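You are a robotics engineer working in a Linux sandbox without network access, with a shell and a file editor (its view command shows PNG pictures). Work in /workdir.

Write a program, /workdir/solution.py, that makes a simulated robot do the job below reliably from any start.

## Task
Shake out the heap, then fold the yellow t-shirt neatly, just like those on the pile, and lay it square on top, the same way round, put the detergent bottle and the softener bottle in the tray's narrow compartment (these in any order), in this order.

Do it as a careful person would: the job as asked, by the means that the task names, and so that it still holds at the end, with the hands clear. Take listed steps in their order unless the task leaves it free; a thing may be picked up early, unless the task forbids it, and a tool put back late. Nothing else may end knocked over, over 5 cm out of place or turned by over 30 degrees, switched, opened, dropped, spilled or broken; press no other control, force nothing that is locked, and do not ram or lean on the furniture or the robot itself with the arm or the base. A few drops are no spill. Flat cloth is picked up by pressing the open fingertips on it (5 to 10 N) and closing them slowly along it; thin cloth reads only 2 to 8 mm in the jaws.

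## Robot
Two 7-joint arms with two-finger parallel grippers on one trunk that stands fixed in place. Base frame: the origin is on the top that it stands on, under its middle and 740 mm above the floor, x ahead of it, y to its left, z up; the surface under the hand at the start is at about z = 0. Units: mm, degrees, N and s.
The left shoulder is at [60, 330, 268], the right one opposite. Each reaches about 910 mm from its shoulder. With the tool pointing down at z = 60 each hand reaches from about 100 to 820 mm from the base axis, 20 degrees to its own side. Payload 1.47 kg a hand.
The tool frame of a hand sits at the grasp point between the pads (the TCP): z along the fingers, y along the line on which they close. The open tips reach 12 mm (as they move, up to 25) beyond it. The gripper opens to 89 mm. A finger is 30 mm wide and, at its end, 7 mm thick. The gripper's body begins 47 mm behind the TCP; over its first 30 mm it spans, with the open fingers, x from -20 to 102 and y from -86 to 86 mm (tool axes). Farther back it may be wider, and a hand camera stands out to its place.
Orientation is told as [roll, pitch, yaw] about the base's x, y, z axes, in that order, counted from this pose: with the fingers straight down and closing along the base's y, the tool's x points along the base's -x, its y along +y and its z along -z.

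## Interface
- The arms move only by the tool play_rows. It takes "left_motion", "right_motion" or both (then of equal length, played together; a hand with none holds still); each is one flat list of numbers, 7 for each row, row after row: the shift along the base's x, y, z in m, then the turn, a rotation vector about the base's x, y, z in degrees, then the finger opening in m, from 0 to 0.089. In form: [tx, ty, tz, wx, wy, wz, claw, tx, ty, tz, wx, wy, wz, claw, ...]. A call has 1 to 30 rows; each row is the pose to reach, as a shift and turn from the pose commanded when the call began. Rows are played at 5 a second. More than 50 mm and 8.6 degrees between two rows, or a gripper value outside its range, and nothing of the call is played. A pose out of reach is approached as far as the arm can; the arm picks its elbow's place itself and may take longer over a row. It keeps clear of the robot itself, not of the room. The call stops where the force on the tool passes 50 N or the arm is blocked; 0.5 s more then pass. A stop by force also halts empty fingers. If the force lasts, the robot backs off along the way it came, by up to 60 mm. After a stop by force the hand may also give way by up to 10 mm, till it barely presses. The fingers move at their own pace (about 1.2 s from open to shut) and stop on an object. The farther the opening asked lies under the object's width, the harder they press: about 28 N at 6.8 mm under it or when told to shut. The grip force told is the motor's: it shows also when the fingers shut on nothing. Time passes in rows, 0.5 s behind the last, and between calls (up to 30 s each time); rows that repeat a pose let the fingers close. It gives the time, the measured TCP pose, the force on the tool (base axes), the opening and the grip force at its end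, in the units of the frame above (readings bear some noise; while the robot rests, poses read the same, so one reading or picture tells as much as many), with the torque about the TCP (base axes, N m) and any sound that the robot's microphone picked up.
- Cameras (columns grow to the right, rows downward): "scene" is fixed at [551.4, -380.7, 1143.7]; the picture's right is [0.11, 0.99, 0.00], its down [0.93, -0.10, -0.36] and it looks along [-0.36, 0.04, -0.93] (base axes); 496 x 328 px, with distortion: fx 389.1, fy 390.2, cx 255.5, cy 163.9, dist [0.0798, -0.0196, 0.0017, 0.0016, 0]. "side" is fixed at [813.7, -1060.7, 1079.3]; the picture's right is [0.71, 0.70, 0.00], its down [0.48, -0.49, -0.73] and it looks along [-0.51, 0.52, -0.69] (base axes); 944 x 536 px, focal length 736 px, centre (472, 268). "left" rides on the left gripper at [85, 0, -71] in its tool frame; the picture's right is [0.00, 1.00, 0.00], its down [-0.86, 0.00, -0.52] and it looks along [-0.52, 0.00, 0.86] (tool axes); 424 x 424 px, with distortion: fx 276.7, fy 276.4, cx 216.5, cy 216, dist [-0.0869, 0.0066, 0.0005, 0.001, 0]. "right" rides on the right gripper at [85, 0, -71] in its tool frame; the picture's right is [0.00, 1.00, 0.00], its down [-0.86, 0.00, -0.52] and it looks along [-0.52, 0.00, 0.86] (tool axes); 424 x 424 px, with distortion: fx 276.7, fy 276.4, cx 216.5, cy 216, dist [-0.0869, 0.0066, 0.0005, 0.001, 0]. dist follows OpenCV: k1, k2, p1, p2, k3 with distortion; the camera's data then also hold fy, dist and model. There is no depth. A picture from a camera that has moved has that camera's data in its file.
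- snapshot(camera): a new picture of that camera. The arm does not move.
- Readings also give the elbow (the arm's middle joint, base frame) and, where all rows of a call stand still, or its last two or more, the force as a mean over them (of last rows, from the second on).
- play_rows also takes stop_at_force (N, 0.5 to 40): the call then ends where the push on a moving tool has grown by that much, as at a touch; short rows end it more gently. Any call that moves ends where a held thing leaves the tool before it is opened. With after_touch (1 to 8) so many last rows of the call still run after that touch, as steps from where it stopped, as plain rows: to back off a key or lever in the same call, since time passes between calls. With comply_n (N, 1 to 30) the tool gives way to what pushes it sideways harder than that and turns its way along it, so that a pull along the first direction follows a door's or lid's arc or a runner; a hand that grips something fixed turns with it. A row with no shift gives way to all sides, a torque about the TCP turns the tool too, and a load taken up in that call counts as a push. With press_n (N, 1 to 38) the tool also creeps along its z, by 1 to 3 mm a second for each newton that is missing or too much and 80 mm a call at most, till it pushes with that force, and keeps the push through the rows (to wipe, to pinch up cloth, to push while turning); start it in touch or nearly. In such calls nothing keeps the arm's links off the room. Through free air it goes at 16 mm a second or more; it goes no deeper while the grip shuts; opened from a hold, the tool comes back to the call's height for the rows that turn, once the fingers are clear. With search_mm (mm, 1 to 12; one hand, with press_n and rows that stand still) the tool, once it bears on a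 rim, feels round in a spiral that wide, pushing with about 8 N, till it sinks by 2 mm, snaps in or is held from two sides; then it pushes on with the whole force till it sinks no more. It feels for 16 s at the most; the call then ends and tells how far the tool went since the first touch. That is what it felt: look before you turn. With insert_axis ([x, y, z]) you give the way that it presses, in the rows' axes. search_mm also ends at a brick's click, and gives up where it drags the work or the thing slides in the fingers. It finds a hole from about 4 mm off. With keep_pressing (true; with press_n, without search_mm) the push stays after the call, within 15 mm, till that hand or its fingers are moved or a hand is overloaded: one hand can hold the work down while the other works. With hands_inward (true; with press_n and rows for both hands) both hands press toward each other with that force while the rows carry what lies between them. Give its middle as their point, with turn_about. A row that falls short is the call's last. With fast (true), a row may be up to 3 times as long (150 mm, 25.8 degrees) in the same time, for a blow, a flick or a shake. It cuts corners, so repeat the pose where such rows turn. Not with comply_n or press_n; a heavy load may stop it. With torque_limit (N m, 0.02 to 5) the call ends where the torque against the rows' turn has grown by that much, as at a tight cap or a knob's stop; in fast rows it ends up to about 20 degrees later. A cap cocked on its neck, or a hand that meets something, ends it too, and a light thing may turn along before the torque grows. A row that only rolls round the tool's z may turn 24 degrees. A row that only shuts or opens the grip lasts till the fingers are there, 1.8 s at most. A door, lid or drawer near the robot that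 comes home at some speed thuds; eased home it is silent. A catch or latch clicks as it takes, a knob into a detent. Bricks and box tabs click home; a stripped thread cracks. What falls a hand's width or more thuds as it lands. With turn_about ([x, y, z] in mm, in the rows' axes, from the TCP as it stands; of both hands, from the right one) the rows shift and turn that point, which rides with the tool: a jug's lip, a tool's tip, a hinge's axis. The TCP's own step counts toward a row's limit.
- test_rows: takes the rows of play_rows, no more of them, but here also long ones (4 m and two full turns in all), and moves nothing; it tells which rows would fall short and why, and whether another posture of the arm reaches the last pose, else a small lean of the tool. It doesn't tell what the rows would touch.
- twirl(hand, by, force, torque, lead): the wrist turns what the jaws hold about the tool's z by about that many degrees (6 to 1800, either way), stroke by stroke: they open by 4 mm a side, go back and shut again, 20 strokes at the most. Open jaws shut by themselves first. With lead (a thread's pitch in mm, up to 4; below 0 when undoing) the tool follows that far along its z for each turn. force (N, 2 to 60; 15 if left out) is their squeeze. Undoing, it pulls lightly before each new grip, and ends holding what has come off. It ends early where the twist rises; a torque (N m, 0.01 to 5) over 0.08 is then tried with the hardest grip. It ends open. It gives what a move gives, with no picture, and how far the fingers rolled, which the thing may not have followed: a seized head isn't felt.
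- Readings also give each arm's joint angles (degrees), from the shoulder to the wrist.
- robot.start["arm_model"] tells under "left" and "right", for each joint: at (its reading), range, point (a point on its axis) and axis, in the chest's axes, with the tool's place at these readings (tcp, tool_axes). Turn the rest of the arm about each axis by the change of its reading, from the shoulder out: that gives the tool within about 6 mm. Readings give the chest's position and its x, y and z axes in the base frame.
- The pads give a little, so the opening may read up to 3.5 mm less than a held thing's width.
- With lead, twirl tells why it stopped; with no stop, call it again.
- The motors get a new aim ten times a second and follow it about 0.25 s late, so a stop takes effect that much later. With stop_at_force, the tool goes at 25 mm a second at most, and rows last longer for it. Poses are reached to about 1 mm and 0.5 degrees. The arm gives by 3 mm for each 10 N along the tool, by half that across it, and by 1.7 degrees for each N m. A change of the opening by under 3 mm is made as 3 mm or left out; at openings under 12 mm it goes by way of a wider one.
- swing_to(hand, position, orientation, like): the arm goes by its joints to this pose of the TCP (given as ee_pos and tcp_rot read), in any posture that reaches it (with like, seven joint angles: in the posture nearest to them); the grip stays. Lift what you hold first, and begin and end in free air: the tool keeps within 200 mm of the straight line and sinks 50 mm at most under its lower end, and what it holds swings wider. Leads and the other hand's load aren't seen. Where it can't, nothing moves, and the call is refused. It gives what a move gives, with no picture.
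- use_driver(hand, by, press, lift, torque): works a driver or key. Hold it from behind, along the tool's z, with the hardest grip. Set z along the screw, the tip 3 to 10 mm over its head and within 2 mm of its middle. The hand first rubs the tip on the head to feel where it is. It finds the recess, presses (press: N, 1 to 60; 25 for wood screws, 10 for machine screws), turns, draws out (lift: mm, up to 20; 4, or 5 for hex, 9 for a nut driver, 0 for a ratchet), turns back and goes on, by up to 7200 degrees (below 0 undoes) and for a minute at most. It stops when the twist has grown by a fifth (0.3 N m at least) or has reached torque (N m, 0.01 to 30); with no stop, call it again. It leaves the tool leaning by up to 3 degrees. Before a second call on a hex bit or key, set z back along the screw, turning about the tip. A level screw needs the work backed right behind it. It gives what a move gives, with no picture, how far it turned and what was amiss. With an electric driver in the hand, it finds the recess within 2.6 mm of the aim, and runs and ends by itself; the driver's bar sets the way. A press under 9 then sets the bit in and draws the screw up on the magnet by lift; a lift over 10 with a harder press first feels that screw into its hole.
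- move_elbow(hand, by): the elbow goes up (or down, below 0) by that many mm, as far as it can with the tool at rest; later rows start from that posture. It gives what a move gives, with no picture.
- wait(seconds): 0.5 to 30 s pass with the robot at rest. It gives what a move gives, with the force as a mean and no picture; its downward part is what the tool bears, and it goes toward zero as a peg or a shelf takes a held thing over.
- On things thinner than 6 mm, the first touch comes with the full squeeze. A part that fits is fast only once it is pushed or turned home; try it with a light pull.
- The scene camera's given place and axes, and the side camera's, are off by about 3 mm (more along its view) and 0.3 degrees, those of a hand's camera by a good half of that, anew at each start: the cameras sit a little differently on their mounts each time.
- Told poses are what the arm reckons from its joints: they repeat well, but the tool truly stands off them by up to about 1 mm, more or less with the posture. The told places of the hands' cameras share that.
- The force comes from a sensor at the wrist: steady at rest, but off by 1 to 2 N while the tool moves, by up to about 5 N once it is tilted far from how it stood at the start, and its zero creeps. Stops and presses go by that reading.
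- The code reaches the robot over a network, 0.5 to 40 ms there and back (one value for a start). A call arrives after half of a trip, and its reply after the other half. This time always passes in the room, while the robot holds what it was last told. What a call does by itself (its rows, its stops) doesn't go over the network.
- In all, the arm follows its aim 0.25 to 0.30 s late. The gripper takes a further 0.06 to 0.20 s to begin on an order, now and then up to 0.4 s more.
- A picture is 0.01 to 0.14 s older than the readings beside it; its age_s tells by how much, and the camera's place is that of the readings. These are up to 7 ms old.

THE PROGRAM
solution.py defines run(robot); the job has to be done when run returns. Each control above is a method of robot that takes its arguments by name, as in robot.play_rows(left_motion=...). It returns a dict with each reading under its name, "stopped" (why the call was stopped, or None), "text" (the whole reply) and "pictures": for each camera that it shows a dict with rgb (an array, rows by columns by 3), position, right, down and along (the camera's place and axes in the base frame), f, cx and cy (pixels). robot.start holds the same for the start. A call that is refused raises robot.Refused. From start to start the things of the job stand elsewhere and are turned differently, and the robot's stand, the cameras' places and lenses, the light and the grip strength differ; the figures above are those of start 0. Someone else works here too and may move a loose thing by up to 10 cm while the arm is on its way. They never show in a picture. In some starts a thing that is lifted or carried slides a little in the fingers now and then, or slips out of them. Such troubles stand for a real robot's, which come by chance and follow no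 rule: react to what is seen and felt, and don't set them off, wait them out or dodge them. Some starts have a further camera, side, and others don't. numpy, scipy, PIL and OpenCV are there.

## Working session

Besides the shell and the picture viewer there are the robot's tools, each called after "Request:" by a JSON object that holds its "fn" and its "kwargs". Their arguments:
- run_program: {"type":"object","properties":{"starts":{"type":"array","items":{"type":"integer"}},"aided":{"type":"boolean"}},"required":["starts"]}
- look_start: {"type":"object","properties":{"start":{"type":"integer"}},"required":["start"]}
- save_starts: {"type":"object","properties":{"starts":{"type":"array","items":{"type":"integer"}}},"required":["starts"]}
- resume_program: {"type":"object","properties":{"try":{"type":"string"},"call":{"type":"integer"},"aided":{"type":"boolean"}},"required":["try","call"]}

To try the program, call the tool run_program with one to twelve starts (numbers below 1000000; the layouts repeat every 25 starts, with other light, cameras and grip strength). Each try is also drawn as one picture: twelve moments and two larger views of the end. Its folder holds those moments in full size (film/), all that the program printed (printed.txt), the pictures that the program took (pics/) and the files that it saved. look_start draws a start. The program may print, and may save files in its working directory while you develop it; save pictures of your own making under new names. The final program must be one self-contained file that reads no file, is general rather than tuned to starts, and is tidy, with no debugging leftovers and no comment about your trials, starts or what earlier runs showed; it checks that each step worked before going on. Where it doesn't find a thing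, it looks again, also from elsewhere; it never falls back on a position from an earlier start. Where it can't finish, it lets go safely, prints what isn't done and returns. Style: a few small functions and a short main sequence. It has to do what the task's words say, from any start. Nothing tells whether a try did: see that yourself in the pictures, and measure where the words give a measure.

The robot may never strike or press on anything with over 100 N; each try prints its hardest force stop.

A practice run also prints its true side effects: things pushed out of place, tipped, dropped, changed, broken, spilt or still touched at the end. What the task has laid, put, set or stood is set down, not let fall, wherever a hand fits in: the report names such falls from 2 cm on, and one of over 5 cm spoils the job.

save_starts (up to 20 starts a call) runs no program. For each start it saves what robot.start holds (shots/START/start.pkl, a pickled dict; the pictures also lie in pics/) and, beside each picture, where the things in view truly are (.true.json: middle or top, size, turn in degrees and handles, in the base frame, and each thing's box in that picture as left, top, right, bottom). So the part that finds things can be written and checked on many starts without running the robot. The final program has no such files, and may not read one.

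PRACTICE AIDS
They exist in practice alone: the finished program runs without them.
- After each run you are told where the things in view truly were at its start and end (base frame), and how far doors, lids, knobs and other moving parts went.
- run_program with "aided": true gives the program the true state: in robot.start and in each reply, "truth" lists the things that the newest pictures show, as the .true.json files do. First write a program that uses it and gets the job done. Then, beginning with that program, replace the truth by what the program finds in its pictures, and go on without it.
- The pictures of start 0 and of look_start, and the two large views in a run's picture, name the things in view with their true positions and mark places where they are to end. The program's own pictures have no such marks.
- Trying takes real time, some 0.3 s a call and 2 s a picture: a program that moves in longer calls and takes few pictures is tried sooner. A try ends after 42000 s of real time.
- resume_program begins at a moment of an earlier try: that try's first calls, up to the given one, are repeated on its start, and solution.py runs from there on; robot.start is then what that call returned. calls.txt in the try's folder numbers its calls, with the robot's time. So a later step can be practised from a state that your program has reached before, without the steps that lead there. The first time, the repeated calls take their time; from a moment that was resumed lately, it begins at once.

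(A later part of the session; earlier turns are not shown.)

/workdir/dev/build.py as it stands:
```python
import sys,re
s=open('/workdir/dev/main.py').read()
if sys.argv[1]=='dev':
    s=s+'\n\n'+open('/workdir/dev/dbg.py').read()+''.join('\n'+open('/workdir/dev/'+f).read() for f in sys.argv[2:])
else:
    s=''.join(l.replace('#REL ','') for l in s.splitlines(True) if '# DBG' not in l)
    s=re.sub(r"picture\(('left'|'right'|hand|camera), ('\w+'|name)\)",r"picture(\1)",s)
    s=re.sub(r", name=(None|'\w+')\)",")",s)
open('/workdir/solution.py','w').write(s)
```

Request:
{"fn": "run_program", "kwargs": {"starts": [375,376,377,378,379,380,381,382,383,384,385,386], "aided": true}}

```text
start 375: the program ran to its end; ended at 18 s after 11 calls; force stops 0; side effects: offer liquid is still touched; picture: runs/029_start375/film.png
truly, at the start (base frame, mm): yellow t-shirt middle [-52.0, -624.0, 32.0], its own corners (two of the hem, then the upper outer ends) [[24.0, -647.0, 1.0], [-47.0, -629.0, 1.0], [-64.0, -514.0, 1.0], [-27.0, -715.0, 1.0]], the middle of its top edge [-123.0, -573.0, 5.0], 21% lying open; detergent bottle middle [376.0, -640.0, 64.0], turned 95.0 degrees; tray's narrow compartment top [198.0, 102.0, 4.0], turned 100.0 degrees; softener bottle middle [279.0, -656.0, 64.0], turned 106.0 degrees; folded yellow t-shirt middle [367.0, 134.0, 35.0], turned 101.0 degrees; folded yellow t-shirt middle [359.0, 127.0, 14.0], turned 100.0 degrees; brown offer tray middle [325.0, 125.0, 8.0], turned 100.0 degrees
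truly, at the end (base frame, mm): yellow t-shirt middle [-52.0, -624.0, 32.0], its own corners (two of the hem, then the upper outer ends) [[24.0, -647.0, 1.0], [-47.0, -629.0, 1.0], [-64.0, -514.0, 1.0], [-27.0, -715.0, 1.0]], the middle of its top edge [-123.0, -573.0, 5.0], 21% lying open; detergent bottle middle [376.0, -640.0, 99.0], turned 95.0 degrees; tray's narrow compartment top [198.0, 102.0, 4.0], turned 100.0 degrees; softener bottle middle [279.0, -656.0, 64.0], turned 106.0 degrees; folded yellow t-shirt middle [367.0, 134.0, 35.0], turned 101.0 degrees; folded yellow t-shirt middle [359.0, 127.0, 14.0], turned 100.0 degrees; brown offer tray middle [325.0, 125.0, 8.0], turned 100.0 degrees
Traceback (most recent call last):
  File "solution.py", line 935, in run
    try: _run(robot)
         ~~~~^^^^^^^
  File "solution.py", line 898, in run
    step(arms)
    ~~~~^^^^^^
  File "solution.py", line 948, in topple
    carry(arms, [vec(arms.tip('right')[0], -540), goal])
    ~~~~~^^^^^^^^^^^^^^^^^^^^^^^^^^^^^^^^^^^^^^^^^^^^^^^
TypeError: carry() missing 1 required positional argument: 'yaw'

start 376: the program ran to its end; ended at 17 s after 10 calls; force stops 0; side effects: offer liquid is still touched; picture: runs/029_start376/film.png
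truly, at the start (base frame, mm): yellow t-shirt middle [-13.0, -678.0, 32.0], its own corners (two of the hem, then the upper outer ends) [[65.0, -661.0, 1.0], [-5.0, -680.0, 1.0], [-77.0, -588.0, 1.0], [54.0, -745.0, 1.0]], the middle of its top edge [-99.0, -668.0, 5.0], 20% lying open; detergent bottle middle [380.0, -658.0, 64.0], turned 109.0 degrees; tray's narrow compartment top [204.0, 181.0, 4.0], turned 84.0 degrees; softener bottle middle [265.0, -627.0, 64.0], turned 61.0 degrees; folded yellow t-shirt middle [375.0, 166.0, 35.0], turned 85.0 degrees; folded yellow t-shirt middle [369.0, 170.0, 14.0], turned 84.0 degrees; brown offer tray middle [332.0, 169.0, 8.0], turned 84.0 degrees
truly, at the end (base frame, mm): yellow t-shirt middle [-13.0, -678.0, 32.0], its own corners (two of the hem, then the upper outer ends) [[65.0, -661.0, 1.0], [-5.0, -680.0, 1.0], [-77.0, -588.0, 1.0], [54.0, -745.0, 1.0]], the middle of its top edge [-99.0, -668.0, 5.0], 20% lying open; detergent bottle middle [380.0, -658.0, 98.0], turned 109.0 degrees; tray's narrow compartment top [204.0, 181.0, 4.0], turned 84.0 degrees; softener bottle middle [265.0, -627.0, 64.0], turned 61.0 degrees; folded yellow t-shirt middle [375.0, 166.0, 35.0], turned 85.0 degrees; folded yellow t-shirt middle [369.0, 170.0, 14.0], turned 84.0 degrees; brown offer tray middle [332.0, 169.0, 8.0], turned 84.0 degrees
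Traceback (most recent call last):
  File "solution.py", line 935, in run
    try: _run(robot)
         ~~~~^^^^^^^
  File "solution.py", line 898, in run
    step(arms)
    ~~~~^^^^^^
  File "solution.py", line 948, in topple
    carry(arms, [vec(arms.tip('right')[0], -540), goal])
    ~~~~~^^^^^^^^^^^^^^^^^^^^^^^^^^^^^^^^^^^^^^^^^^^^^^^
TypeError: carry() missing 1 required positional argument: 'yaw'

start 377: the program ran to its end; ended at 17 s after 10 calls; force stops 0; side effects: offer softener is still touched; picture: runs/029_start377/film.png
truly, at the start (base frame, mm): yellow t-shirt middle [-25.0, -558.0, 32.0], its own corners (two of the hem, then the upper outer ends) [[54.0, -569.0, 1.0], [-19.0, -562.0, 1.0], [-54.0, -451.0, 1.0], [14.0, -644.0, 1.0]], the middle of its top edge [-103.0, -518.0, 5.0], 21% lying open; detergent bottle middle [439.0, -654.0, 64.0], turned 101.0 degrees; tray's narrow compartment top [215.0, 173.0, 4.0], turned 90.0 degrees; softener bottle middle [309.0, -655.0, 64.0], turned 109.0 degrees; folded yellow t-shirt middle [387.0, 174.0, 35.0], turned 90.0 degrees; folded yellow t-shirt middle [380.0, 173.0, 14.0], turned 89.0 degrees; brown offer tray middle [344.0, 173.0, 8.0], turned 90.0 degrees
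truly, at the end (base frame, mm): yellow t-shirt middle [-25.0, -558.0, 32.0], its own corners (two of the hem, then the upper outer ends) [[54.0, -569.0, 1.0], [-19.0, -562.0, 1.0], [-54.0, -451.0, 1.0], [14.0, -644.0, 1.0]], the middle of its top edge [-103.0, -518.0, 5.0], 21% lying open; detergent bottle middle [439.0, -654.0, 64.0], turned 101.0 degrees; tray's narrow compartment top [215.0, 173.0, 4.0], turned 90.0 degrees; softener bottle middle [310.0, -655.0, 98.0], turned 109.0 degrees; folded yellow t-shirt middle [387.0, 174.0, 35.0], turned 90.0 degrees; folded yellow t-shirt middle [380.0, 173.0, 14.0], turned 89.0 degrees; brown offer tray middle [344.0, 173.0, 8.0], turned 90.0 degrees
Traceback (most recent call last):
  File "solution.py", line 935, in run
    try: _run(robot)
         ~~~~^^^^^^^
  File "solution.py", line 898, in run
    step(arms)
    ~~~~^^^^^^
  File "solution.py", line 948, in topple
    carry(arms, [vec(arms.tip('right')[0], -540), goal])
    ~~~~~^^^^^^^^^^^^^^^^^^^^^^^^^^^^^^^^^^^^^^^^^^^^^^^
TypeError: carry() missing 1 required positional argument: 'yaw'

start 378: the program ran to its end; ended at 16 s after 10 calls; force stops 0; side effects: offer softener is still touched; picture: runs/029_start378/film.png
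truly, at the start (base frame, mm): yellow t-shirt middle [37.0, -564.0, 32.0], its own corners (two of the hem, then the upper outer ends) [[116.0, -567.0, 1.0], [43.0, -568.0, 1.0], [-2.0, -461.0, 1.0], [84.0, -646.0, 1.0]], the middle of its top edge [-44.0, -533.0, 5.0], 21% lying open; detergent bottle middle [531.0, -630.0, 64.0], turned 75.0 degrees; tray's narrow compartment top [300.0, 149.0, 4.0], turned 95.0 degrees; softener bottle middle [439.0, -651.0, 64.0], turned 98.0 degrees; folded yellow t-shirt middle [471.0, 166.0, 35.0], turned 96.0 degrees; brown offer tray middle [428.0, 161.0, 8.0], turned 95.0 degrees; folded yellow t-shirt middle [462.0, 161.0, 14.0], turned 95.0 degrees
truly, at the end (base frame, mm): yellow t-shirt middle [37.0, -564.0, 32.0], its own corners (two of the hem, then the upper outer ends) [[116.0, -567.0, 1.0], [43.0, -568.0, 1.0], [-2.0, -461.0, 1.0], [84.0, -646.0, 1.0]], the middle of its top edge [-44.0, -533.0, 5.0], 21% lying open; detergent bottle middle [531.0, -630.0, 64.0], turned 75.0 degrees; tray's narrow compartment top [300.0, 149.0, 4.0], turned 95.0 degrees; softener bottle middle [439.0, -650.0, 99.0], turned 98.0 degrees; folded yellow t-shirt middle [471.0, 166.0, 35.0], turned 96.0 degrees; folded yellow t-shirt middle [462.0, 161.0, 14.0], turned 95.0 degrees; brown offer tray middle [428.0, 161.0, 8.0], turned 95.0 degrees
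Traceback (most recent call last):
  File "solution.py", line 935, in run
    try: _run(robot)
         ~~~~^^^^^^^
  File "solution.py", line 898, in run
    step(arms)
    ~~~~^^^^^^
  File "solution.py", line 948, in topple
    carry(arms, [vec(arms.tip('right')[0], -540), goal])
    ~~~~~^^^^^^^^^^^^^^^^^^^^^^^^^^^^^^^^^^^^^^^^^^^^^^^
TypeError: carry() missing 1 required positional argument: 'yaw'

start 379: the program ran to its end; ended at 15 s after 10 calls; force stops 0; side effects: offer liquid is still touched; picture: runs/029_start379/film.png
truly, at the start (base frame, mm): yellow t-shirt middle [72.0, -638.0, 32.0], its own corners (two of the hem, then the upper outer ends) [[151.0, -631.0, 1.0], [79.0, -642.0, 1.0], [19.0, -542.0, 1.0], [130.0, -713.0, 1.0]], the middle of its top edge [-13.0, -619.0, 5.0], 21% lying open; detergent bottle middle [539.0, -630.0, 64.0], turned 75.0 degrees; tray's narrow compartment top [296.0, 155.0, 4.0], turned 92.0 degrees; softener bottle middle [355.0, -641.0, 64.0], turned 111.0 degrees; folded yellow t-shirt middle [468.0, 162.0, 35.0], turned 92.0 degrees; folded yellow t-shirt middle [459.0, 159.0, 14.0], turned 91.0 degrees; brown offer tray middle [425.0, 159.0, 8.0], turned 92.0 degrees
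truly, at the end (base frame, mm): yellow t-shirt middle [72.0, -638.0, 32.0], its own corners (two of the hem, then the upper outer ends) [[151.0, -631.0, 1.0], [79.0, -642.0, 1.0], [19.0, -542.0, 1.0], [130.0, -713.0, 1.0]], the middle of its top edge [-13.0, -619.0, 5.0], 21% lying open; detergent bottle middle [538.0, -630.0, 101.0], turned 75.0 degrees; tray's narrow compartment top [296.0, 155.0, 4.0], turned 92.0 degrees; softener bottle middle [355.0, -641.0, 64.0], turned 111.0 degrees; folded yellow t-shirt middle [468.0, 162.0, 35.0], turned 92.0 degrees; folded yellow t-shirt middle [459.0, 159.0, 14.0], turned 91.0 degrees; brown offer tray middle [425.0, 159.0, 8.0], turned 92.0 degrees
Traceback (most recent call last):
  File "solution.py", line 935, in run
    try: _run(robot)
         ~~~~^^^^^^^
  File "solution.py", line 898, in run
    step(arms)
    ~~~~^^^^^^
  File "solution.py", line 948, in topple
    carry(arms, [vec(arms.tip('right')[0], -540), goal])
    ~~~~~^^^^^^^^^^^^^^^^^^^^^^^^^^^^^^^^^^^^^^^^^^^^^^^
TypeError: carry() missing 1 required positional argument: 'yaw'

start 380: the program ran to its end; ended at 17 s after 10 calls; force stops 0; side effects: offer liquid is still touched; picture: runs/029_start380/film.png
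truly, at the start (base frame, mm): yellow t-shirt middle [66.0, -649.0, 32.0], its own corners (two of the hem, then the upper outer ends) [[144.0, -635.0, 1.0], [73.0, -651.0, 1.0], [5.0, -557.0, 1.0], [130.0, -718.0, 1.0]], the middle of its top edge [-20.0, -636.0, 5.0], 20% lying open; detergent bottle middle [513.0, -639.0, 64.0], turned 114.0 degrees; tray's narrow compartment top [294.0, 143.0, 4.0], turned 90.0 degrees; softener bottle middle [374.0, -629.0, 64.0], turned 98.0 degrees; folded yellow t-shirt middle [465.0, 146.0, 35.0], turned 91.0 degrees; folded yellow t-shirt middle [458.0, 145.0, 14.0], turned 90.0 degrees; brown offer tray middle [422.0, 144.0, 8.0], turned 90.0 degrees
truly, at the end (base frame, mm): yellow t-shirt middle [66.0, -649.0, 32.0], its own corners (two of the hem, then the upper outer ends) [[144.0, -635.0, 1.0], [73.0, -651.0, 1.0], [5.0, -557.0, 1.0], [130.0, -718.0, 1.0]], the middle of its top edge [-20.0, -636.0, 5.0], 20% lying open; detergent bottle middle [512.0, -639.0, 100.0], turned 115.0 degrees; tray's narrow compartment top [294.0, 143.0, 4.0], turned 90.0 degrees; softener bottle middle [374.0, -629.0, 64.0], turned 98.0 degrees; folded yellow t-shirt middle [465.0, 146.0, 35.0], turned 91.0 degrees; folded yellow t-shirt middle [458.0, 145.0, 14.0], turned 90.0 degrees; brown offer tray middle [422.0, 144.0, 8.0], turned 90.0 degrees
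Traceback (most recent call last):
  File "solution.py", line 935, in run
    try: _run(robot)
         ~~~~^^^^^^^
  File "solution.py", line 898, in run
    step(arms)
    ~~~~^^^^^^
  File "solution.py", line 948, in topple
    carry(arms, [vec(arms.tip('right')[0], -540), goal])
    ~~~~~^^^^^^^^^^^^^^^^^^^^^^^^^^^^^^^^^^^^^^^^^^^^^^^
TypeError: carry() missing 1 required positional argument: 'yaw'

start 381: the program ran to its end; ended at 17 s after 10 calls; force stops 0; side effects: offer liquid is still touched; picture: runs/029_start381/film.png
truly, at the start (base frame, mm): yellow t-shirt middle [44.0, -648.0, 32.0], its own corners (two of the hem, then the upper outer ends) [[123.0, -647.0, 1.0], [50.0, -652.0, 1.0], [-2.0, -548.0, 1.0], [95.0, -727.0, 1.0]], the middle of its top edge [-39.0, -622.0, 5.0], 21% lying open; detergent bottle middle [423.0, -660.0, 64.0], turned 79.0 degrees; tray's narrow compartment top [198.0, 204.0, 4.0], turned 78.0 degrees; softener bottle middle [287.0, -651.0, 64.0], turned 97.0 degrees; folded yellow t-shirt middle [366.0, 168.0, 35.0], turned 78.0 degrees; folded yellow t-shirt middle [360.0, 174.0, 14.0], turned 77.0 degrees; brown offer tray middle [324.0, 176.0, 8.0], turned 78.0 degrees
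truly, at the end (base frame, mm): yellow t-shirt middle [44.0, -648.0, 32.0], its own corners (two of the hem, then the upper outer ends) [[123.0, -647.0, 1.0], [50.0, -652.0, 1.0], [-2.0, -548.0, 1.0], [95.0, -727.0, 1.0]], the middle of its top edge [-39.0, -622.0, 5.0], 21% lying open; detergent bottle middle [422.0, -658.0, 98.0], turned 79.0 degrees; tray's narrow compartment top [198.0, 204.0, 4.0], turned 78.0 degrees; softener bottle middle [287.0, -651.0, 64.0], turned 97.0 degrees; folded yellow t-shirt middle [366.0, 168.0, 35.0], turned 78.0 degrees; folded yellow t-shirt middle [360.0, 174.0, 14.0], turned 77.0 degrees; brown offer tray middle [324.0, 176.0, 8.0], turned 78.0 degrees
Traceback (most recent call last):
  File "solution.py", line 935, in run
    try: _run(robot)
         ~~~~^^^^^^^
  File "solution.py", line 898, in run
    step(arms)
    ~~~~^^^^^^
  File "solution.py", line 948, in topple
    carry(arms, [vec(arms.tip('right')[0], -540), goal])
    ~~~~~^^^^^^^^^^^^^^^^^^^^^^^^^^^^^^^^^^^^^^^^^^^^^^^
TypeError: carry() missing 1 required positional argument: 'yaw'

start 382: the program ran to its end; ended at 18 s after 12 calls; force stops 0; side effects: offer softener is still touched; picture: runs/029_start382/film.png
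truly, at the start (base frame, mm): yellow t-shirt middle [91.0, -563.0, 32.0], its own corners (two of the hem, then the upper outer ends) [[165.0, -591.0, 1.0], [95.0, -569.0, 1.0], [85.0, -453.0, 1.0], [110.0, -656.0, 1.0]], the middle of its top edge [23.0, -509.0, 5.0], 21% lying open; detergent bottle middle [557.0, -633.0, 64.0], turned 75.0 degrees; tray's narrow compartment top [303.0, 153.0, 4.0], turned 84.0 degrees; softener bottle middle [368.0, -634.0, 64.0], turned 87.0 degrees; folded yellow t-shirt middle [474.0, 137.0, 35.0], turned 84.0 degrees; brown offer tray middle [431.0, 140.0, 8.0], turned 84.0 degrees; folded yellow t-shirt middle [468.0, 141.0, 14.0], turned 83.0 degrees
truly, at the end (base frame, mm): yellow t-shirt middle [91.0, -563.0, 32.0], its own corners (two of the hem, then the upper outer ends) [[165.0, -591.0, 1.0], [95.0, -569.0, 1.0], [85.0, -453.0, 1.0], [110.0, -656.0, 1.0]], the middle of its top edge [23.0, -509.0, 5.0], 21% lying open; detergent bottle middle [557.0, -633.0, 64.0], turned 75.0 degrees; tray's narrow compartment top [303.0, 153.0, 4.0], turned 84.0 degrees; softener bottle middle [368.0, -634.0, 98.0], turned 86.0 degrees; folded yellow t-shirt middle [474.0, 137.0, 35.0], turned 84.0 degrees; folded yellow t-shirt middle [468.0, 141.0, 14.0], turned 83.0 degrees; brown offer tray middle [431.0, 140.0, 8.0], turned 84.0 degrees
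Traceback (most recent call last):
  File "solution.py", line 935, in run
    try: _run(robot)
         ~~~~^^^^^^^
  File "solution.py", line 898, in run
    step(arms)
    ~~~~^^^^^^
  File "solution.py", line 948, in topple
    carry(arms, [vec(arms.tip('right')[0], -540), goal])
    ~~~~~^^^^^^^^^^^^^^^^^^^^^^^^^^^^^^^^^^^^^^^^^^^^^^^
TypeError: carry() missing 1 required positional argument: 'yaw'

start 383: the program ran to its end; ended at 18 s after 10 calls; force stops 0; side effects: offer liquid is still touched; picture: runs/029_start383/film.png
truly, at the start (base frame, mm): yellow t-shirt middle [52.0, -559.0, 32.0], its own corners (two of the hem, then the upper outer ends) [[130.0, -575.0, 1.0], [57.0, -564.0, 1.0], [29.0, -451.0, 1.0], [85.0, -648.0, 1.0]], the middle of its top edge [-24.0, -516.0, 5.0], 21% lying open; detergent bottle middle [506.0, -631.0, 64.0], turned 84.0 degrees; tray's narrow compartment top [310.0, 144.0, 4.0], turned 86.0 degrees; softener bottle middle [387.0, -647.0, 64.0], turned 79.0 degrees; folded yellow t-shirt middle [482.0, 133.0, 35.0], turned 86.0 degrees; folded yellow t-shirt middle [475.0, 136.0, 14.0], turned 85.0 degrees; brown offer tray middle [438.0, 135.0, 8.0], turned 86.0 degrees
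truly, at the end (base frame, mm): yellow t-shirt middle [52.0, -559.0, 32.0], its own corners (two of the hem, then the upper outer ends) [[130.0, -575.0, 1.0], [57.0, -564.0, 1.0], [29.0, -451.0, 1.0], [85.0, -648.0, 1.0]], the middle of its top edge [-24.0, -516.0, 5.0], 21% lying open; detergent bottle middle [507.0, -629.0, 98.0], turned 85.0 degrees; tray's narrow compartment top [310.0, 144.0, 4.0], turned 86.0 degrees; softener bottle middle [387.0, -647.0, 64.0], turned 79.0 degrees; folded yellow t-shirt middle [482.0, 133.0, 35.0], turned 86.0 degrees; folded yellow t-shirt middle [475.0, 136.0, 14.0], turned 85.0 degrees; brown offer tray middle [438.0, 135.0, 8.0], turned 86.0 degrees
Traceback (most recent call last):
  File "solution.py", line 935, in run
    try: _run(robot)
         ~~~~^^^^^^^
  File "solution.py", line 898, in run
    step(arms)
    ~~~~^^^^^^
  File "solution.py", line 948, in topple
    carry(arms, [vec(arms.tip('right')[0], -540), goal])
    ~~~~~^^^^^^^^^^^^^^^^^^^^^^^^^^^^^^^^^^^^^^^^^^^^^^^
TypeError: carry() missing 1 required positional argument: 'yaw'

start 384: the program ran to its end; ended at 17 s after 11 calls; force stops 0; side effects: offer softener is still touched; picture: runs/029_start384/film.png
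truly, at the start (base frame, mm): yellow t-shirt middle [-62.0, -656.0, 32.0], its own corners (two of the hem, then the upper outer ends) [[16.0, -641.0, 1.0], [-55.0, -658.0, 1.0], [-123.0, -564.0, 1.0], [2.0, -725.0, 1.0]], the middle of its top edge [-148.0, -644.0, 5.0], 21% lying open; detergent bottle middle [394.0, -654.0, 64.0], turned 69.0 degrees; tray's narrow compartment top [211.0, 164.0, 4.0], turned 87.0 degrees; softener bottle middle [287.0, -659.0, 64.0], turned 89.0 degrees; folded yellow t-shirt middle [382.0, 155.0, 35.0], turned 87.0 degrees; folded yellow t-shirt middle [375.0, 157.0, 14.0], turned 86.0 degrees; brown offer tray middle [339.0, 156.0, 8.0], turned 87.0 degrees
truly, at the end (base frame, mm): yellow t-shirt middle [-62.0, -656.0, 32.0], its own corners (two of the hem, then the upper outer ends) [[16.0, -641.0, 1.0], [-55.0, -658.0, 1.0], [-123.0, -564.0, 1.0], [2.0, -725.0, 1.0]], the middle of its top edge [-148.0, -644.0, 5.0], 21% lying open; detergent bottle middle [394.0, -654.0, 64.0], turned 69.0 degrees; tray's narrow compartment top [211.0, 164.0, 4.0], turned 87.0 degrees; softener bottle middle [287.0, -658.0, 98.0], turned 89.0 degrees; folded yellow t-shirt middle [382.0, 155.0, 35.0], turned 87.0 degrees; folded yellow t-shirt middle [375.0, 157.0, 14.0], turned 86.0 degrees; brown offer tray middle [339.0, 156.0, 8.0], turned 87.0 degrees
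Traceback (most recent call last):
  File "solution.py", line 935, in run
    try: _run(robot)
         ~~~~^^^^^^^
  File "solution.py", line 898, in run
    step(arms)
    ~~~~^^^^^^
  File "solution.py", line 948, in topple
    carry(arms, [vec(arms.tip('right')[0], -540), goal])
    ~~~~~^^^^^^^^^^^^^^^^^^^^^^^^^^^^^^^^^^^^^^^^^^^^^^^
TypeError: carry() missing 1 required positional argument: 'yaw'

start 385: the program ran to its end; ended at 19 s after 11 calls; force stops 0; side effects: offer softener is still touched; picture: runs/029_start385/film.png
truly, at the start (base frame, mm): yellow t-shirt middle [-60.0, -575.0, 32.0], its own corners (two of the hem, then the upper outer ends) [[18.0, -563.0, 1.0], [-53.0, -577.0, 1.0], [-119.0, -481.0, 1.0], [2.0, -646.0, 1.0]], the middle of its top edge [-146.0, -560.0, 5.0], 21% lying open; detergent bottle middle [412.0, -630.0, 64.0], turned 62.0 degrees; tray's narrow compartment top [196.0, 191.0, 4.0], turned 83.0 degrees; softener bottle middle [294.0, -642.0, 64.0], turned 102.0 degrees; folded yellow t-shirt middle [367.0, 171.0, 35.0], turned 83.0 degrees; folded yellow t-shirt middle [361.0, 176.0, 14.0], turned 82.0 degrees; brown offer tray middle [324.0, 174.0, 8.0], turned 83.0 degrees
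truly, at the end (base frame, mm): yellow t-shirt middle [-60.0, -575.0, 32.0], its own corners (two of the hem, then the upper outer ends) [[18.0, -563.0, 1.0], [-53.0, -577.0, 1.0], [-119.0, -481.0, 1.0], [2.0, -646.0, 1.0]], the middle of its top edge [-146.0, -560.0, 5.0], 21% lying open; detergent bottle middle [412.0, -630.0, 64.0], turned 62.0 degrees; tray's narrow compartment top [196.0, 191.0, 4.0], turned 83.0 degrees; softener bottle middle [293.0, -640.0, 99.0], turned 103.0 degrees; folded yellow t-shirt middle [367.0, 171.0, 35.0], turned 83.0 degrees; folded yellow t-shirt middle [361.0, 176.0, 14.0], turned 82.0 degrees; brown offer tray middle [324.0, 174.0, 8.0], turned 83.0 degrees
Traceback (most recent call last):
  File "solution.py", line 935, in run
    try: _run(robot)
         ~~~~^^^^^^^
  File "solution.py", line 898, in run
    step(arms)
    ~~~~^^^^^^
  File "solution.py", line 948, in topple
    carry(arms, [vec(arms.tip('right')[0], -540), goal])
    ~~~~~^^^^^^^^^^^^^^^^^^^^^^^^^^^^^^^^^^^^^^^^^^^^^^^
TypeError: carry() missing 1 required positional argument: 'yaw'

start 386: the program ran to its end; ended at 20 s after 11 calls; force stops 0; side effects: offer softener is still touched; picture: runs/029_start386/film.png
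truly, at the start (base frame, mm): yellow t-shirt middle [-34.0, -647.0, 32.0], its own corners (two of the hem, then the upper outer ends) [[43.0, -627.0, 1.0], [-27.0, -649.0, 1.0], [-102.0, -560.0, 1.0], [35.0, -711.0, 1.0]], the middle of its top edge [-121.0, -641.0, 5.0], 20% lying open; detergent bottle middle [431.0, -633.0, 64.0], turned 59.0 degrees; tray's narrow compartment top [197.0, 164.0, 4.0], turned 88.0 degrees; softener bottle middle [290.0, -635.0, 64.0], turned 60.0 degrees; folded yellow t-shirt middle [369.0, 160.0, 35.0], turned 89.0 degrees; folded yellow t-shirt middle [362.0, 161.0, 14.0], turned 88.0 degrees; brown offer tray middle [326.0, 160.0, 8.0], turned 88.0 degrees
truly, at the end (base frame, mm): yellow t-shirt middle [-34.0, -647.0, 32.0], its own corners (two of the hem, then the upper outer ends) [[43.0, -627.0, 1.0], [-27.0, -649.0, 1.0], [-102.0, -560.0, 1.0], [35.0, -711.0, 1.0]], the middle of its top edge [-121.0, -641.0, 5.0], 20% lying open; detergent bottle middle [431.0, -633.0, 64.0], turned 59.0 degrees; tray's narrow compartment top [197.0, 164.0, 4.0], turned 88.0 degrees; softener bottle middle [289.0, -633.0, 98.0], turned 61.0 degrees; folded yellow t-shirt middle [369.0, 160.0, 35.0], turned 89.0 degrees; folded yellow t-shirt middle [362.0, 161.0, 14.0], turned 88.0 degrees; brown offer tray middle [326.0, 160.0, 8.0], turned 88.0 degrees
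Traceback (most recent call last):
  File "solution.py", line 935, in run
    try: _run(robot)
         ~~~~^^^^^^^
  File "solution.py", line 898, in run
    step(arms)
    ~~~~^^^^^^
  File "solution.py", line 948, in topple
    carry(arms, [vec(arms.tip('right')[0], -540), goal])
    ~~~~~^^^^^^^^^^^^^^^^^^^^^^^^^^^^^^^^^^^^^^^^^^^^^^^
TypeError: carry() missing 1 required positional argument: 'yaw'
```

```bash
cd /workdir/dev; sed -i "s/-540), goal\])/-540), goal], 90)/" topple.py; python3 build.py dev topple.py; tail -28 ../solution.py
```

```text
    try: _run(robot)
    except Exception:
        import traceback; log(traceback.format_exc()); print(traceback.format_exc()[-600:])

import zlib
def topple(arms):
    rng = np.random.default_rng(zlib.crc32(arms.robot.start['pictures']['scene']['rgb'].tobytes()))
    feet = look_around(arms, LEVEL)[1]
    name = list(BOTTLES)[rng.integers(2)]
    goal = [vec(330, -480), vec(400, -330), vec(330, -180), vec(260, -90), vec(380, -120)][rng.integers(5)]
    log('TOPPLE', name, goal)
    try:
        take_bottle(arms, name, feet.pop(name), feet.values())
        carry(arms, [vec(arms.tip('right')[0], -540), goal], 90)
    except Failed as e:
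        log('topple fail', e)
    set_down(arms)
    foot = look_around(arms, LEVEL)[1][name]
    d = toward(rng.uniform(0, 360))
    if foot[0] + 200 * d[0] > 520: d = -d
    make_room(arms, foot)
    yaw = jaws_along('right', foot, leftward(d))
    arms.move(FAST, {'right': [at('right', foot - 50 * d + z * UP, yaw, 0) for z in (200, 95)]})
    arms.move(SLOW, {'right': [at('right', foot + 40 * d + z * UP, yaw, 0) for z in (95, 200)]})
    arms.move(SLOW, {'right': [(None, None, None, OPEN)]})
    log('TOPPLED', heading(d))
STEPS = topple, stow_bottles
BOTTLE_ATTEMPTS = 9
```

Request:
{"fn": "run_program", "kwargs": {"starts": [375,376,377,378,379,380,381,382,383,384,385,386], "aided": true}}

```text
start 375: the program ran to its end; ended at 111 s after 66 calls; force stops 0; side effects: none; picture: runs/030_start375/film.png
truly, at the start (base frame, mm): yellow t-shirt middle [-52.0, -624.0, 32.0], its own corners (two of the hem, then the upper outer ends) [[24.0, -647.0, 1.0], [-47.0, -629.0, 1.0], [-64.0, -514.0, 1.0], [-27.0, -715.0, 1.0]], the middle of its top edge [-123.0, -573.0, 5.0], 21% lying open; detergent bottle middle [376.0, -640.0, 64.0], turned 95.0 degrees; tray's narrow compartment top [198.0, 102.0, 4.0], turned 100.0 degrees; softener bottle middle [279.0, -656.0, 64.0], turned 106.0 degrees; folded yellow t-shirt middle [367.0, 134.0, 35.0], turned 101.0 degrees; folded yellow t-shirt middle [359.0, 127.0, 14.0], turned 100.0 degrees; brown offer tray middle [325.0, 125.0, 8.0], turned 100.0 degrees
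truly, at the end (base frame, mm): yellow t-shirt middle [-52.0, -624.0, 32.0], its own corners (two of the hem, then the upper outer ends) [[24.0, -647.0, 1.0], [-47.0, -629.0, 1.0], [-64.0, -514.0, 1.0], [-27.0, -715.0, 1.0]], the middle of its top edge [-123.0, -573.0, 5.0], 21% lying open; detergent bottle middle [194.0, 130.0, 68.0], turned -172.0 degrees; tray's narrow compartment top [198.0, 102.0, 4.0], turned 100.0 degrees; softener bottle middle [208.0, 44.0, 68.0], turned -64.0 degrees; folded yellow t-shirt middle [367.0, 135.0, 35.0], turned 101.0 degrees; folded yellow t-shirt middle [359.0, 127.0, 14.0], turned 100.0 degrees; brown offer tray middle [325.0, 125.0, 8.0], turned 100.0 degrees

start 376: the program ran to its end; ended at 115 s after 67 calls; force stops 0; side effects: none; picture: runs/030_start376/film.png
truly, at the start (base frame, mm): yellow t-shirt middle [-13.0, -678.0, 32.0], its own corners (two of the hem, then the upper outer ends) [[65.0, -661.0, 1.0], [-5.0, -680.0, 1.0], [-77.0, -588.0, 1.0], [54.0, -745.0, 1.0]], the middle of its top edge [-99.0, -668.0, 5.0], 20% lying open; detergent bottle middle [380.0, -658.0, 64.0], turned 109.0 degrees; tray's narrow compartment top [204.0, 181.0, 4.0], turned 84.0 degrees; softener bottle middle [265.0, -627.0, 64.0], turned 61.0 degrees; folded yellow t-shirt middle [375.0, 166.0, 35.0], turned 85.0 degrees; folded yellow t-shirt middle [369.0, 170.0, 14.0], turned 84.0 degrees; brown offer tray middle [332.0, 169.0, 8.0], turned 84.0 degrees
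truly, at the end (base frame, mm): yellow t-shirt middle [-13.0, -678.0, 32.0], its own corners (two of the hem, then the upper outer ends) [[65.0, -661.0, 1.0], [-5.0, -680.0, 1.0], [-77.0, -588.0, 1.0], [54.0, -745.0, 1.0]], the middle of its top edge [-99.0, -668.0, 5.0], 20% lying open; detergent bottle middle [207.0, 208.0, 68.0], turned -147.0 degrees; tray's narrow compartment top [204.0, 181.0, 4.0], turned 84.0 degrees; softener bottle middle [197.0, 116.0, 68.0], turned -124.0 degrees; folded yellow t-shirt middle [375.0, 166.0, 35.0], turned 85.0 degrees; folded yellow t-shirt middle [369.0, 170.0, 14.0], turned 84.0 degrees; brown offer tray middle [332.0, 169.0, 8.0], turned 84.0 degrees

start 377: the program ran to its end; ended at 113 s after 64 calls; force stops 0; side effects: none; picture: runs/030_start377/film.png
truly, at the start (base frame, mm): yellow t-shirt middle [-25.0, -558.0, 32.0], its own corners (two of the hem, then the upper outer ends) [[54.0, -569.0, 1.0], [-19.0, -562.0, 1.0], [-54.0, -451.0, 1.0], [14.0, -644.0, 1.0]], the middle of its top edge [-103.0, -518.0, 5.0], 21% lying open; detergent bottle middle [439.0, -654.0, 64.0], turned 101.0 degrees; tray's narrow compartment top [215.0, 173.0, 4.0], turned 90.0 degrees; softener bottle middle [309.0, -655.0, 64.0], turned 109.0 degrees; folded yellow t-shirt middle [387.0, 174.0, 35.0], turned 90.0 degrees; folded yellow t-shirt middle [380.0, 173.0, 14.0], turned 89.0 degrees; brown offer tray middle [344.0, 173.0, 8.0], turned 90.0 degrees
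truly, at the end (base frame, mm): yellow t-shirt middle [-25.0, -558.0, 32.0], its own corners (two of the hem, then the upper outer ends) [[54.0, -569.0, 1.0], [-19.0, -562.0, 1.0], [-54.0, -451.0, 1.0], [14.0, -644.0, 1.0]], the middle of its top edge [-103.0, -518.0, 5.0], 21% lying open; detergent bottle middle [217.0, 113.0, 68.0], turned -80.0 degrees; tray's narrow compartment top [215.0, 173.0, 4.0], turned 90.0 degrees; softener bottle middle [216.0, 201.0, 68.0], turned 23.0 degrees; folded yellow t-shirt middle [387.0, 174.0, 35.0], turned 90.0 degrees; folded yellow t-shirt middle [380.0, 173.0, 14.0], turned 89.0 degrees; brown offer tray middle [344.0, 173.0, 8.0], turned 90.0 degrees

start 378: the program ran to its end; ended at 120 s after 66 calls; force stops 0; side effects: none; picture: runs/030_start378/film.png
truly, at the start (base frame, mm): yellow t-shirt middle [37.0, -564.0, 32.0], its own corners (two of the hem, then the upper outer ends) [[116.0, -567.0, 1.0], [43.0, -568.0, 1.0], [-2.0, -461.0, 1.0], [84.0, -646.0, 1.0]], the middle of its top edge [-44.0, -533.0, 5.0], 21% lying open; detergent bottle middle [531.0, -630.0, 64.0], turned 75.0 degrees; tray's narrow compartment top [300.0, 149.0, 4.0], turned 95.0 degrees; softener bottle middle [439.0, -651.0, 64.0], turned 98.0 degrees; folded yellow t-shirt middle [471.0, 166.0, 35.0], turned 96.0 degrees; brown offer tray middle [428.0, 161.0, 8.0], turned 95.0 degrees; folded yellow t-shirt middle [462.0, 161.0, 14.0], turned 95.0 degrees
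truly, at the end (base frame, mm): yellow t-shirt middle [37.0, -564.0, 32.0], its own corners (two of the hem, then the upper outer ends) [[116.0, -567.0, 1.0], [43.0, -568.0, 1.0], [-2.0, -461.0, 1.0], [84.0, -646.0, 1.0]], the middle of its top edge [-44.0, -533.0, 5.0], 21% lying open; detergent bottle middle [307.0, 86.0, 68.0], turned -99.0 degrees; tray's narrow compartment top [300.0, 149.0, 4.0], turned 95.0 degrees; softener bottle middle [300.0, 174.0, 68.0], turned 11.0 degrees; folded yellow t-shirt middle [471.0, 166.0, 35.0], turned 96.0 degrees; folded yellow t-shirt middle [462.0, 161.0, 14.0], turned 95.0 degrees; brown offer tray middle [428.0, 161.0, 8.0], turned 95.0 degrees

start 379: the program ran to its end; ended at 148 s after 82 calls; force stops 0; side effects: none; picture: runs/030_start379/film.png
truly, at the start (base frame, mm): yellow t-shirt middle [72.0, -638.0, 32.0], its own corners (two of the hem, then the upper outer ends) [[151.0, -631.0, 1.0], [79.0, -642.0, 1.0], [19.0, -542.0, 1.0], [130.0, -713.0, 1.0]], the middle of its top edge [-13.0, -619.0, 5.0], 21% lying open; detergent bottle middle [539.0, -630.0, 64.0], turned 75.0 degrees; tray's narrow compartment top [296.0, 155.0, 4.0], turned 92.0 degrees; softener bottle middle [355.0, -641.0, 64.0], turned 111.0 degrees; folded yellow t-shirt middle [468.0, 162.0, 35.0], turned 92.0 degrees; folded yellow t-shirt middle [459.0, 159.0, 14.0], turned 91.0 degrees; brown offer tray middle [425.0, 159.0, 8.0], turned 92.0 degrees
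truly, at the end (base frame, mm): yellow t-shirt middle [72.0, -638.0, 32.0], its own corners (two of the hem, then the upper outer ends) [[151.0, -631.0, 1.0], [79.0, -642.0, 1.0], [19.0, -542.0, 1.0], [130.0, -713.0, 1.0]], the middle of its top edge [-13.0, -619.0, 5.0], 21% lying open; detergent bottle middle [295.0, 179.0, 68.0], turned -99.0 degrees; tray's narrow compartment top [296.0, 155.0, 4.0], turned 92.0 degrees; softener bottle middle [295.0, 89.0, 68.0], turned 110.0 degrees; folded yellow t-shirt middle [468.0, 162.0, 35.0], turned 92.0 degrees; folded yellow t-shirt middle [459.0, 159.0, 14.0], turned 91.0 degrees; brown offer tray middle [425.0, 159.0, 8.0], turned 92.0 degrees
Going for a bottle again: stopped in row 26 (right hand): the held thing left the tool; the commanded pose is now the measured one

start 380: the program ran to its end; ended at 214 s after 124 calls; force stops 0; side effects: none; picture: runs/030_start380/film.png
truly, at the start (base frame, mm): yellow t-shirt middle [66.0, -649.0, 32.0], its own corners (two of the hem, then the upper outer ends) [[144.0, -635.0, 1.0], [73.0, -651.0, 1.0], [5.0, -557.0, 1.0], [130.0, -718.0, 1.0]], the middle of its top edge [-20.0, -636.0, 5.0], 20% lying open; detergent bottle middle [513.0, -639.0, 64.0], turned 114.0 degrees; tray's narrow compartment top [294.0, 143.0, 4.0], turned 90.0 degrees; softener bottle middle [374.0, -629.0, 64.0], turned 98.0 degrees; folded yellow t-shirt middle [465.0, 146.0, 35.0], turned 91.0 degrees; folded yellow t-shirt middle [458.0, 145.0, 14.0], turned 90.0 degrees; brown offer tray middle [422.0, 144.0, 8.0], turned 90.0 degrees
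truly, at the end (base frame, mm): yellow t-shirt middle [66.0, -649.0, 32.0], its own corners (two of the hem, then the upper outer ends) [[144.0, -635.0, 1.0], [73.0, -651.0, 1.0], [5.0, -557.0, 1.0], [130.0, -718.0, 1.0]], the middle of its top edge [-20.0, -636.0, 5.0], 20% lying open; detergent bottle middle [294.0, 170.0, 68.0], turned -64.0 degrees; tray's narrow compartment top [294.0, 143.0, 4.0], turned 90.0 degrees; softener bottle middle [295.0, 77.0, 68.0], turned 25.0 degrees; folded yellow t-shirt middle [465.0, 146.0, 35.0], turned 91.0 degrees; folded yellow t-shirt middle [458.0, 145.0, 14.0], turned 90.0 degrees; brown offer tray middle [422.0, 144.0, 8.0], turned 90.0 degrees
Going for a bottle again: stopped in row 5 (right hand): the held thing left the tool; the commanded pose is now the measured one
Going for a bottle again: stopped in row 16 (right hand): the held thing left the tool; the commanded pose is now the measured one
Going for a bottle again: stopped in row 5 (right hand): the held thing left the tool; the commanded pose is now the measured one

start 381: the program ran to its end; ended at 121 s after 68 calls; force stops 0; side effects: none; picture: runs/030_start381/film.png
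truly, at the start (base frame, mm): yellow t-shirt middle [44.0, -648.0, 32.0], its own corners (two of the hem, then the upper outer ends) [[123.0, -647.0, 1.0], [50.0, -652.0, 1.0], [-2.0, -548.0, 1.0], [95.0, -727.0, 1.0]], the middle of its top edge [-39.0, -622.0, 5.0], 21% lying open; detergent bottle middle [423.0, -660.0, 64.0], turned 79.0 degrees; tray's narrow compartment top [198.0, 204.0, 4.0], turned 78.0 degrees; softener bottle middle [287.0, -651.0, 64.0], turned 97.0 degrees; folded yellow t-shirt middle [366.0, 168.0, 35.0], turned 78.0 degrees; folded yellow t-shirt middle [360.0, 174.0, 14.0], turned 77.0 degrees; brown offer tray middle [324.0, 176.0, 8.0], turned 78.0 degrees
truly, at the end (base frame, mm): yellow t-shirt middle [44.0, -648.0, 32.0], its own corners (two of the hem, then the upper outer ends) [[123.0, -647.0, 1.0], [50.0, -652.0, 1.0], [-2.0, -548.0, 1.0], [95.0, -727.0, 1.0]], the middle of its top edge [-39.0, -622.0, 5.0], 21% lying open; detergent bottle middle [208.0, 235.0, 68.0], turned -112.0 degrees; tray's narrow compartment top [198.0, 204.0, 4.0], turned 78.0 degrees; softener bottle middle [177.0, 143.0, 68.0], turned -95.0 degrees; folded yellow t-shirt middle [366.0, 168.0, 35.0], turned 78.0 degrees; folded yellow t-shirt middle [360.0, 174.0, 14.0], turned 77.0 degrees; brown offer tray middle [324.0, 176.0, 8.0], turned 78.0 degrees

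start 382: the program ran to its end; ended at 121 s after 71 calls; force stops 0; side effects: none; picture: runs/030_start382/film.png
truly, at the start (base frame, mm): yellow t-shirt middle [91.0, -563.0, 32.0], its own corners (two of the hem, then the upper outer ends) [[165.0, -591.0, 1.0], [95.0, -569.0, 1.0], [85.0, -453.0, 1.0], [110.0, -656.0, 1.0]], the middle of its top edge [23.0, -509.0, 5.0], 21% lying open; detergent bottle middle [557.0, -633.0, 64.0], turned 75.0 degrees; tray's narrow compartment top [303.0, 153.0, 4.0], turned 84.0 degrees; softener bottle middle [368.0, -634.0, 64.0], turned 87.0 degrees; folded yellow t-shirt middle [474.0, 137.0, 35.0], turned 84.0 degrees; brown offer tray middle [431.0, 140.0, 8.0], turned 84.0 degrees; folded yellow t-shirt middle [468.0, 141.0, 14.0], turned 83.0 degrees
truly, at the end (base frame, mm): yellow t-shirt middle [91.0, -563.0, 32.0], its own corners (two of the hem, then the upper outer ends) [[165.0, -591.0, 1.0], [95.0, -569.0, 1.0], [85.0, -453.0, 1.0], [110.0, -656.0, 1.0]], the middle of its top edge [23.0, -509.0, 5.0], 21% lying open; detergent bottle middle [296.0, 93.0, 68.0], turned -109.0 degrees; tray's narrow compartment top [303.0, 153.0, 4.0], turned 84.0 degrees; softener bottle middle [302.0, 181.0, 68.0], turned -107.0 degrees; folded yellow t-shirt middle [474.0, 137.0, 35.0], turned 84.0 degrees; folded yellow t-shirt middle [468.0, 142.0, 14.0], turned 83.0 degrees; brown offer tray middle [431.0, 140.0, 8.0], turned 84.0 degrees

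start 383: the program ran to its end; ended at 112 s after 69 calls; force stops 0; side effects: none; picture: runs/030_start383/film.png
truly, at the start (base frame, mm): yellow t-shirt middle [52.0, -559.0, 32.0], its own corners (two of the hem, then the upper outer ends) [[130.0, -575.0, 1.0], [57.0, -564.0, 1.0], [29.0, -451.0, 1.0], [85.0, -648.0, 1.0]], the middle of its top edge [-24.0, -516.0, 5.0], 21% lying open; detergent bottle middle [506.0, -631.0, 64.0], turned 84.0 degrees; tray's narrow compartment top [310.0, 144.0, 4.0], turned 86.0 degrees; softener bottle middle [387.0, -647.0, 64.0], turned 79.0 degrees; folded yellow t-shirt middle [482.0, 133.0, 35.0], turned 86.0 degrees; folded yellow t-shirt middle [475.0, 136.0, 14.0], turned 85.0 degrees; brown offer tray middle [438.0, 135.0, 8.0], turned 86.0 degrees
truly, at the end (base frame, mm): yellow t-shirt middle [52.0, -559.0, 32.0], its own corners (two of the hem, then the upper outer ends) [[130.0, -575.0, 1.0], [57.0, -564.0, 1.0], [29.0, -451.0, 1.0], [85.0, -648.0, 1.0]], the middle of its top edge [-24.0, -516.0, 5.0], 21% lying open; detergent bottle middle [309.0, 173.0, 68.0], turned 164.0 degrees; tray's narrow compartment top [310.0, 144.0, 4.0], turned 86.0 degrees; softener bottle middle [301.0, 81.0, 68.0], turned -105.0 degrees; folded yellow t-shirt middle [482.0, 133.0, 35.0], turned 86.0 degrees; folded yellow t-shirt middle [475.0, 136.0, 14.0], turned 85.0 degrees; brown offer tray middle [438.0, 135.0, 8.0], turned 86.0 degrees

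start 384: the program ran to its end; ended at 265 s after 155 calls; force stops 0; side effects: none; picture: runs/030_start384/film.png
truly, at the start (base frame, mm): yellow t-shirt middle [-62.0, -656.0, 32.0], its own corners (two of the hem, then the upper outer ends) [[16.0, -641.0, 1.0], [-55.0, -658.0, 1.0], [-123.0, -564.0, 1.0], [2.0, -725.0, 1.0]], the middle of its top edge [-148.0, -644.0, 5.0], 21% lying open; detergent bottle middle [394.0, -654.0, 64.0], turned 69.0 degrees; tray's narrow compartment top [211.0, 164.0, 4.0], turned 87.0 degrees; softener bottle middle [287.0, -659.0, 64.0], turned 89.0 degrees; folded yellow t-shirt middle [382.0, 155.0, 35.0], turned 87.0 degrees; folded yellow t-shirt middle [375.0, 157.0, 14.0], turned 86.0 degrees; brown offer tray middle [339.0, 156.0, 8.0], turned 87.0 degrees
truly, at the end (base frame, mm): yellow t-shirt middle [-62.0, -656.0, 32.0], its own corners (two of the hem, then the upper outer ends) [[16.0, -641.0, 1.0], [-55.0, -658.0, 1.0], [-123.0, -564.0, 1.0], [2.0, -725.0, 1.0]], the middle of its top edge [-148.0, -644.0, 5.0], 21% lying open; detergent bottle middle [229.0, -87.0, 64.0], turned 10.0 degrees; tray's narrow compartment top [211.0, 164.0, 4.0], turned 87.0 degrees; softener bottle middle [210.0, 192.0, 68.0], turned -120.0 degrees; folded yellow t-shirt middle [382.0, 155.0, 35.0], turned 87.0 degrees; folded yellow t-shirt middle [375.0, 157.0, 14.0], turned 86.0 degrees; brown offer tray middle [339.0, 156.0, 8.0], turned 87.0 degrees
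Going for a bottle again: stopped in row 30 (right hand): the held thing left the tool; the commanded pose is now the measured one
Going for a bottle again: stopped in row 29 (right hand): the held thing left the tool; the commanded pose is now the measured one
Going for a bottle again: stopped in row 1 (right hand): the held thing left the tool; the commanded pose is now the measured one
Going for a bottle again: stopped in row 21 (right hand): the held thing left the tool; the commanded pose is now the measured one
Going for a bottle again: stopped in row 25 (right hand): the held thing left the tool; the commanded pose is now the measured one
Going for a bottle again: stopped in row 5 (right hand): the held thing left the tool; the commanded pose is now the measured one
Going for a bottle again: no bottle is to be seen
Going for a bottle again: stopped in row 5 (right hand): the held thing left the tool; the commanded pose is now the measured one
Not done: the detergent bottle could not be put in the tray

start 385: the program ran to its end; ended at 116 s after 65 calls; force stops 0; side effects: none; picture: runs/030_start385/film.png
truly, at the start (base frame, mm): yellow t-shirt middle [-60.0, -575.0, 32.0], its own corners (two of the hem, then the upper outer ends) [[18.0, -563.0, 1.0], [-53.0, -577.0, 1.0], [-119.0, -481.0, 1.0], [2.0, -646.0, 1.0]], the middle of its top edge [-146.0, -560.0, 5.0], 21% lying open; detergent bottle middle [412.0, -630.0, 64.0], turned 62.0 degrees; tray's narrow compartment top [196.0, 191.0, 4.0], turned 83.0 degrees; softener bottle middle [294.0, -642.0, 64.0], turned 102.0 degrees; folded yellow t-shirt middle [367.0, 171.0, 35.0], turned 83.0 degrees; folded yellow t-shirt middle [361.0, 176.0, 14.0], turned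 82.0 degrees; brown offer tray middle [324.0, 174.0, 8.0], turned 83.0 degrees
truly, at the end (base frame, mm): yellow t-shirt middle [-60.0, -575.0, 32.0], its own corners (two of the hem, then the upper outer ends) [[18.0, -563.0, 1.0], [-53.0, -577.0, 1.0], [-119.0, -481.0, 1.0], [2.0, -646.0, 1.0]], the middle of its top edge [-146.0, -560.0, 5.0], 21% lying open; detergent bottle middle [187.0, 132.0, 68.0], turned -124.0 degrees; tray's narrow compartment top [196.0, 191.0, 4.0], turned 83.0 degrees; softener bottle middle [197.0, 221.0, 68.0], turned -1.0 degrees; folded yellow t-shirt middle [367.0, 171.0, 35.0], turned 83.0 degrees; folded yellow t-shirt middle [361.0, 176.0, 14.0], turned 82.0 degrees; brown offer tray middle [324.0, 174.0, 8.0], turned 83.0 degrees

start 386: the program ran to its end; ended at 123 s after 69 calls; force stops 0; side effects: none; picture: runs/030_start386/film.png
truly, at the start (base frame, mm): yellow t-shirt middle [-34.0, -647.0, 32.0], its own corners (two of the hem, then the upper outer ends) [[43.0, -627.0, 1.0], [-27.0, -649.0, 1.0], [-102.0, -560.0, 1.0], [35.0, -711.0, 1.0]], the middle of its top edge [-121.0, -641.0, 5.0], 20% lying open; detergent bottle middle [431.0, -633.0, 64.0], turned 59.0 degrees; tray's narrow compartment top [197.0, 164.0, 4.0], turned 88.0 degrees; softener bottle middle [290.0, -635.0, 64.0], turned 60.0 degrees; folded yellow t-shirt middle [369.0, 160.0, 35.0], turned 89.0 degrees; folded yellow t-shirt middle [362.0, 161.0, 14.0], turned 88.0 degrees; brown offer tray middle [326.0, 160.0, 8.0], turned 88.0 degrees
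truly, at the end (base frame, mm): yellow t-shirt middle [-34.0, -647.0, 32.0], its own corners (two of the hem, then the upper outer ends) [[43.0, -627.0, 1.0], [-27.0, -649.0, 1.0], [-102.0, -560.0, 1.0], [35.0, -711.0, 1.0]], the middle of its top edge [-121.0, -641.0, 5.0], 20% lying open; detergent bottle middle [192.0, 99.0, 68.0], turned -121.0 degrees; tray's narrow compartment top [197.0, 164.0, 4.0], turned 88.0 degrees; softener bottle middle [196.0, 190.0, 68.0], turned -121.0 degrees; folded yellow t-shirt middle [369.0, 160.0, 35.0], turned 89.0 degrees; folded yellow t-shirt middle [362.0, 161.0, 14.0], turned 88.0 degrees; brown offer tray middle [326.0, 160.0, 8.0], turned 88.0 degrees
```

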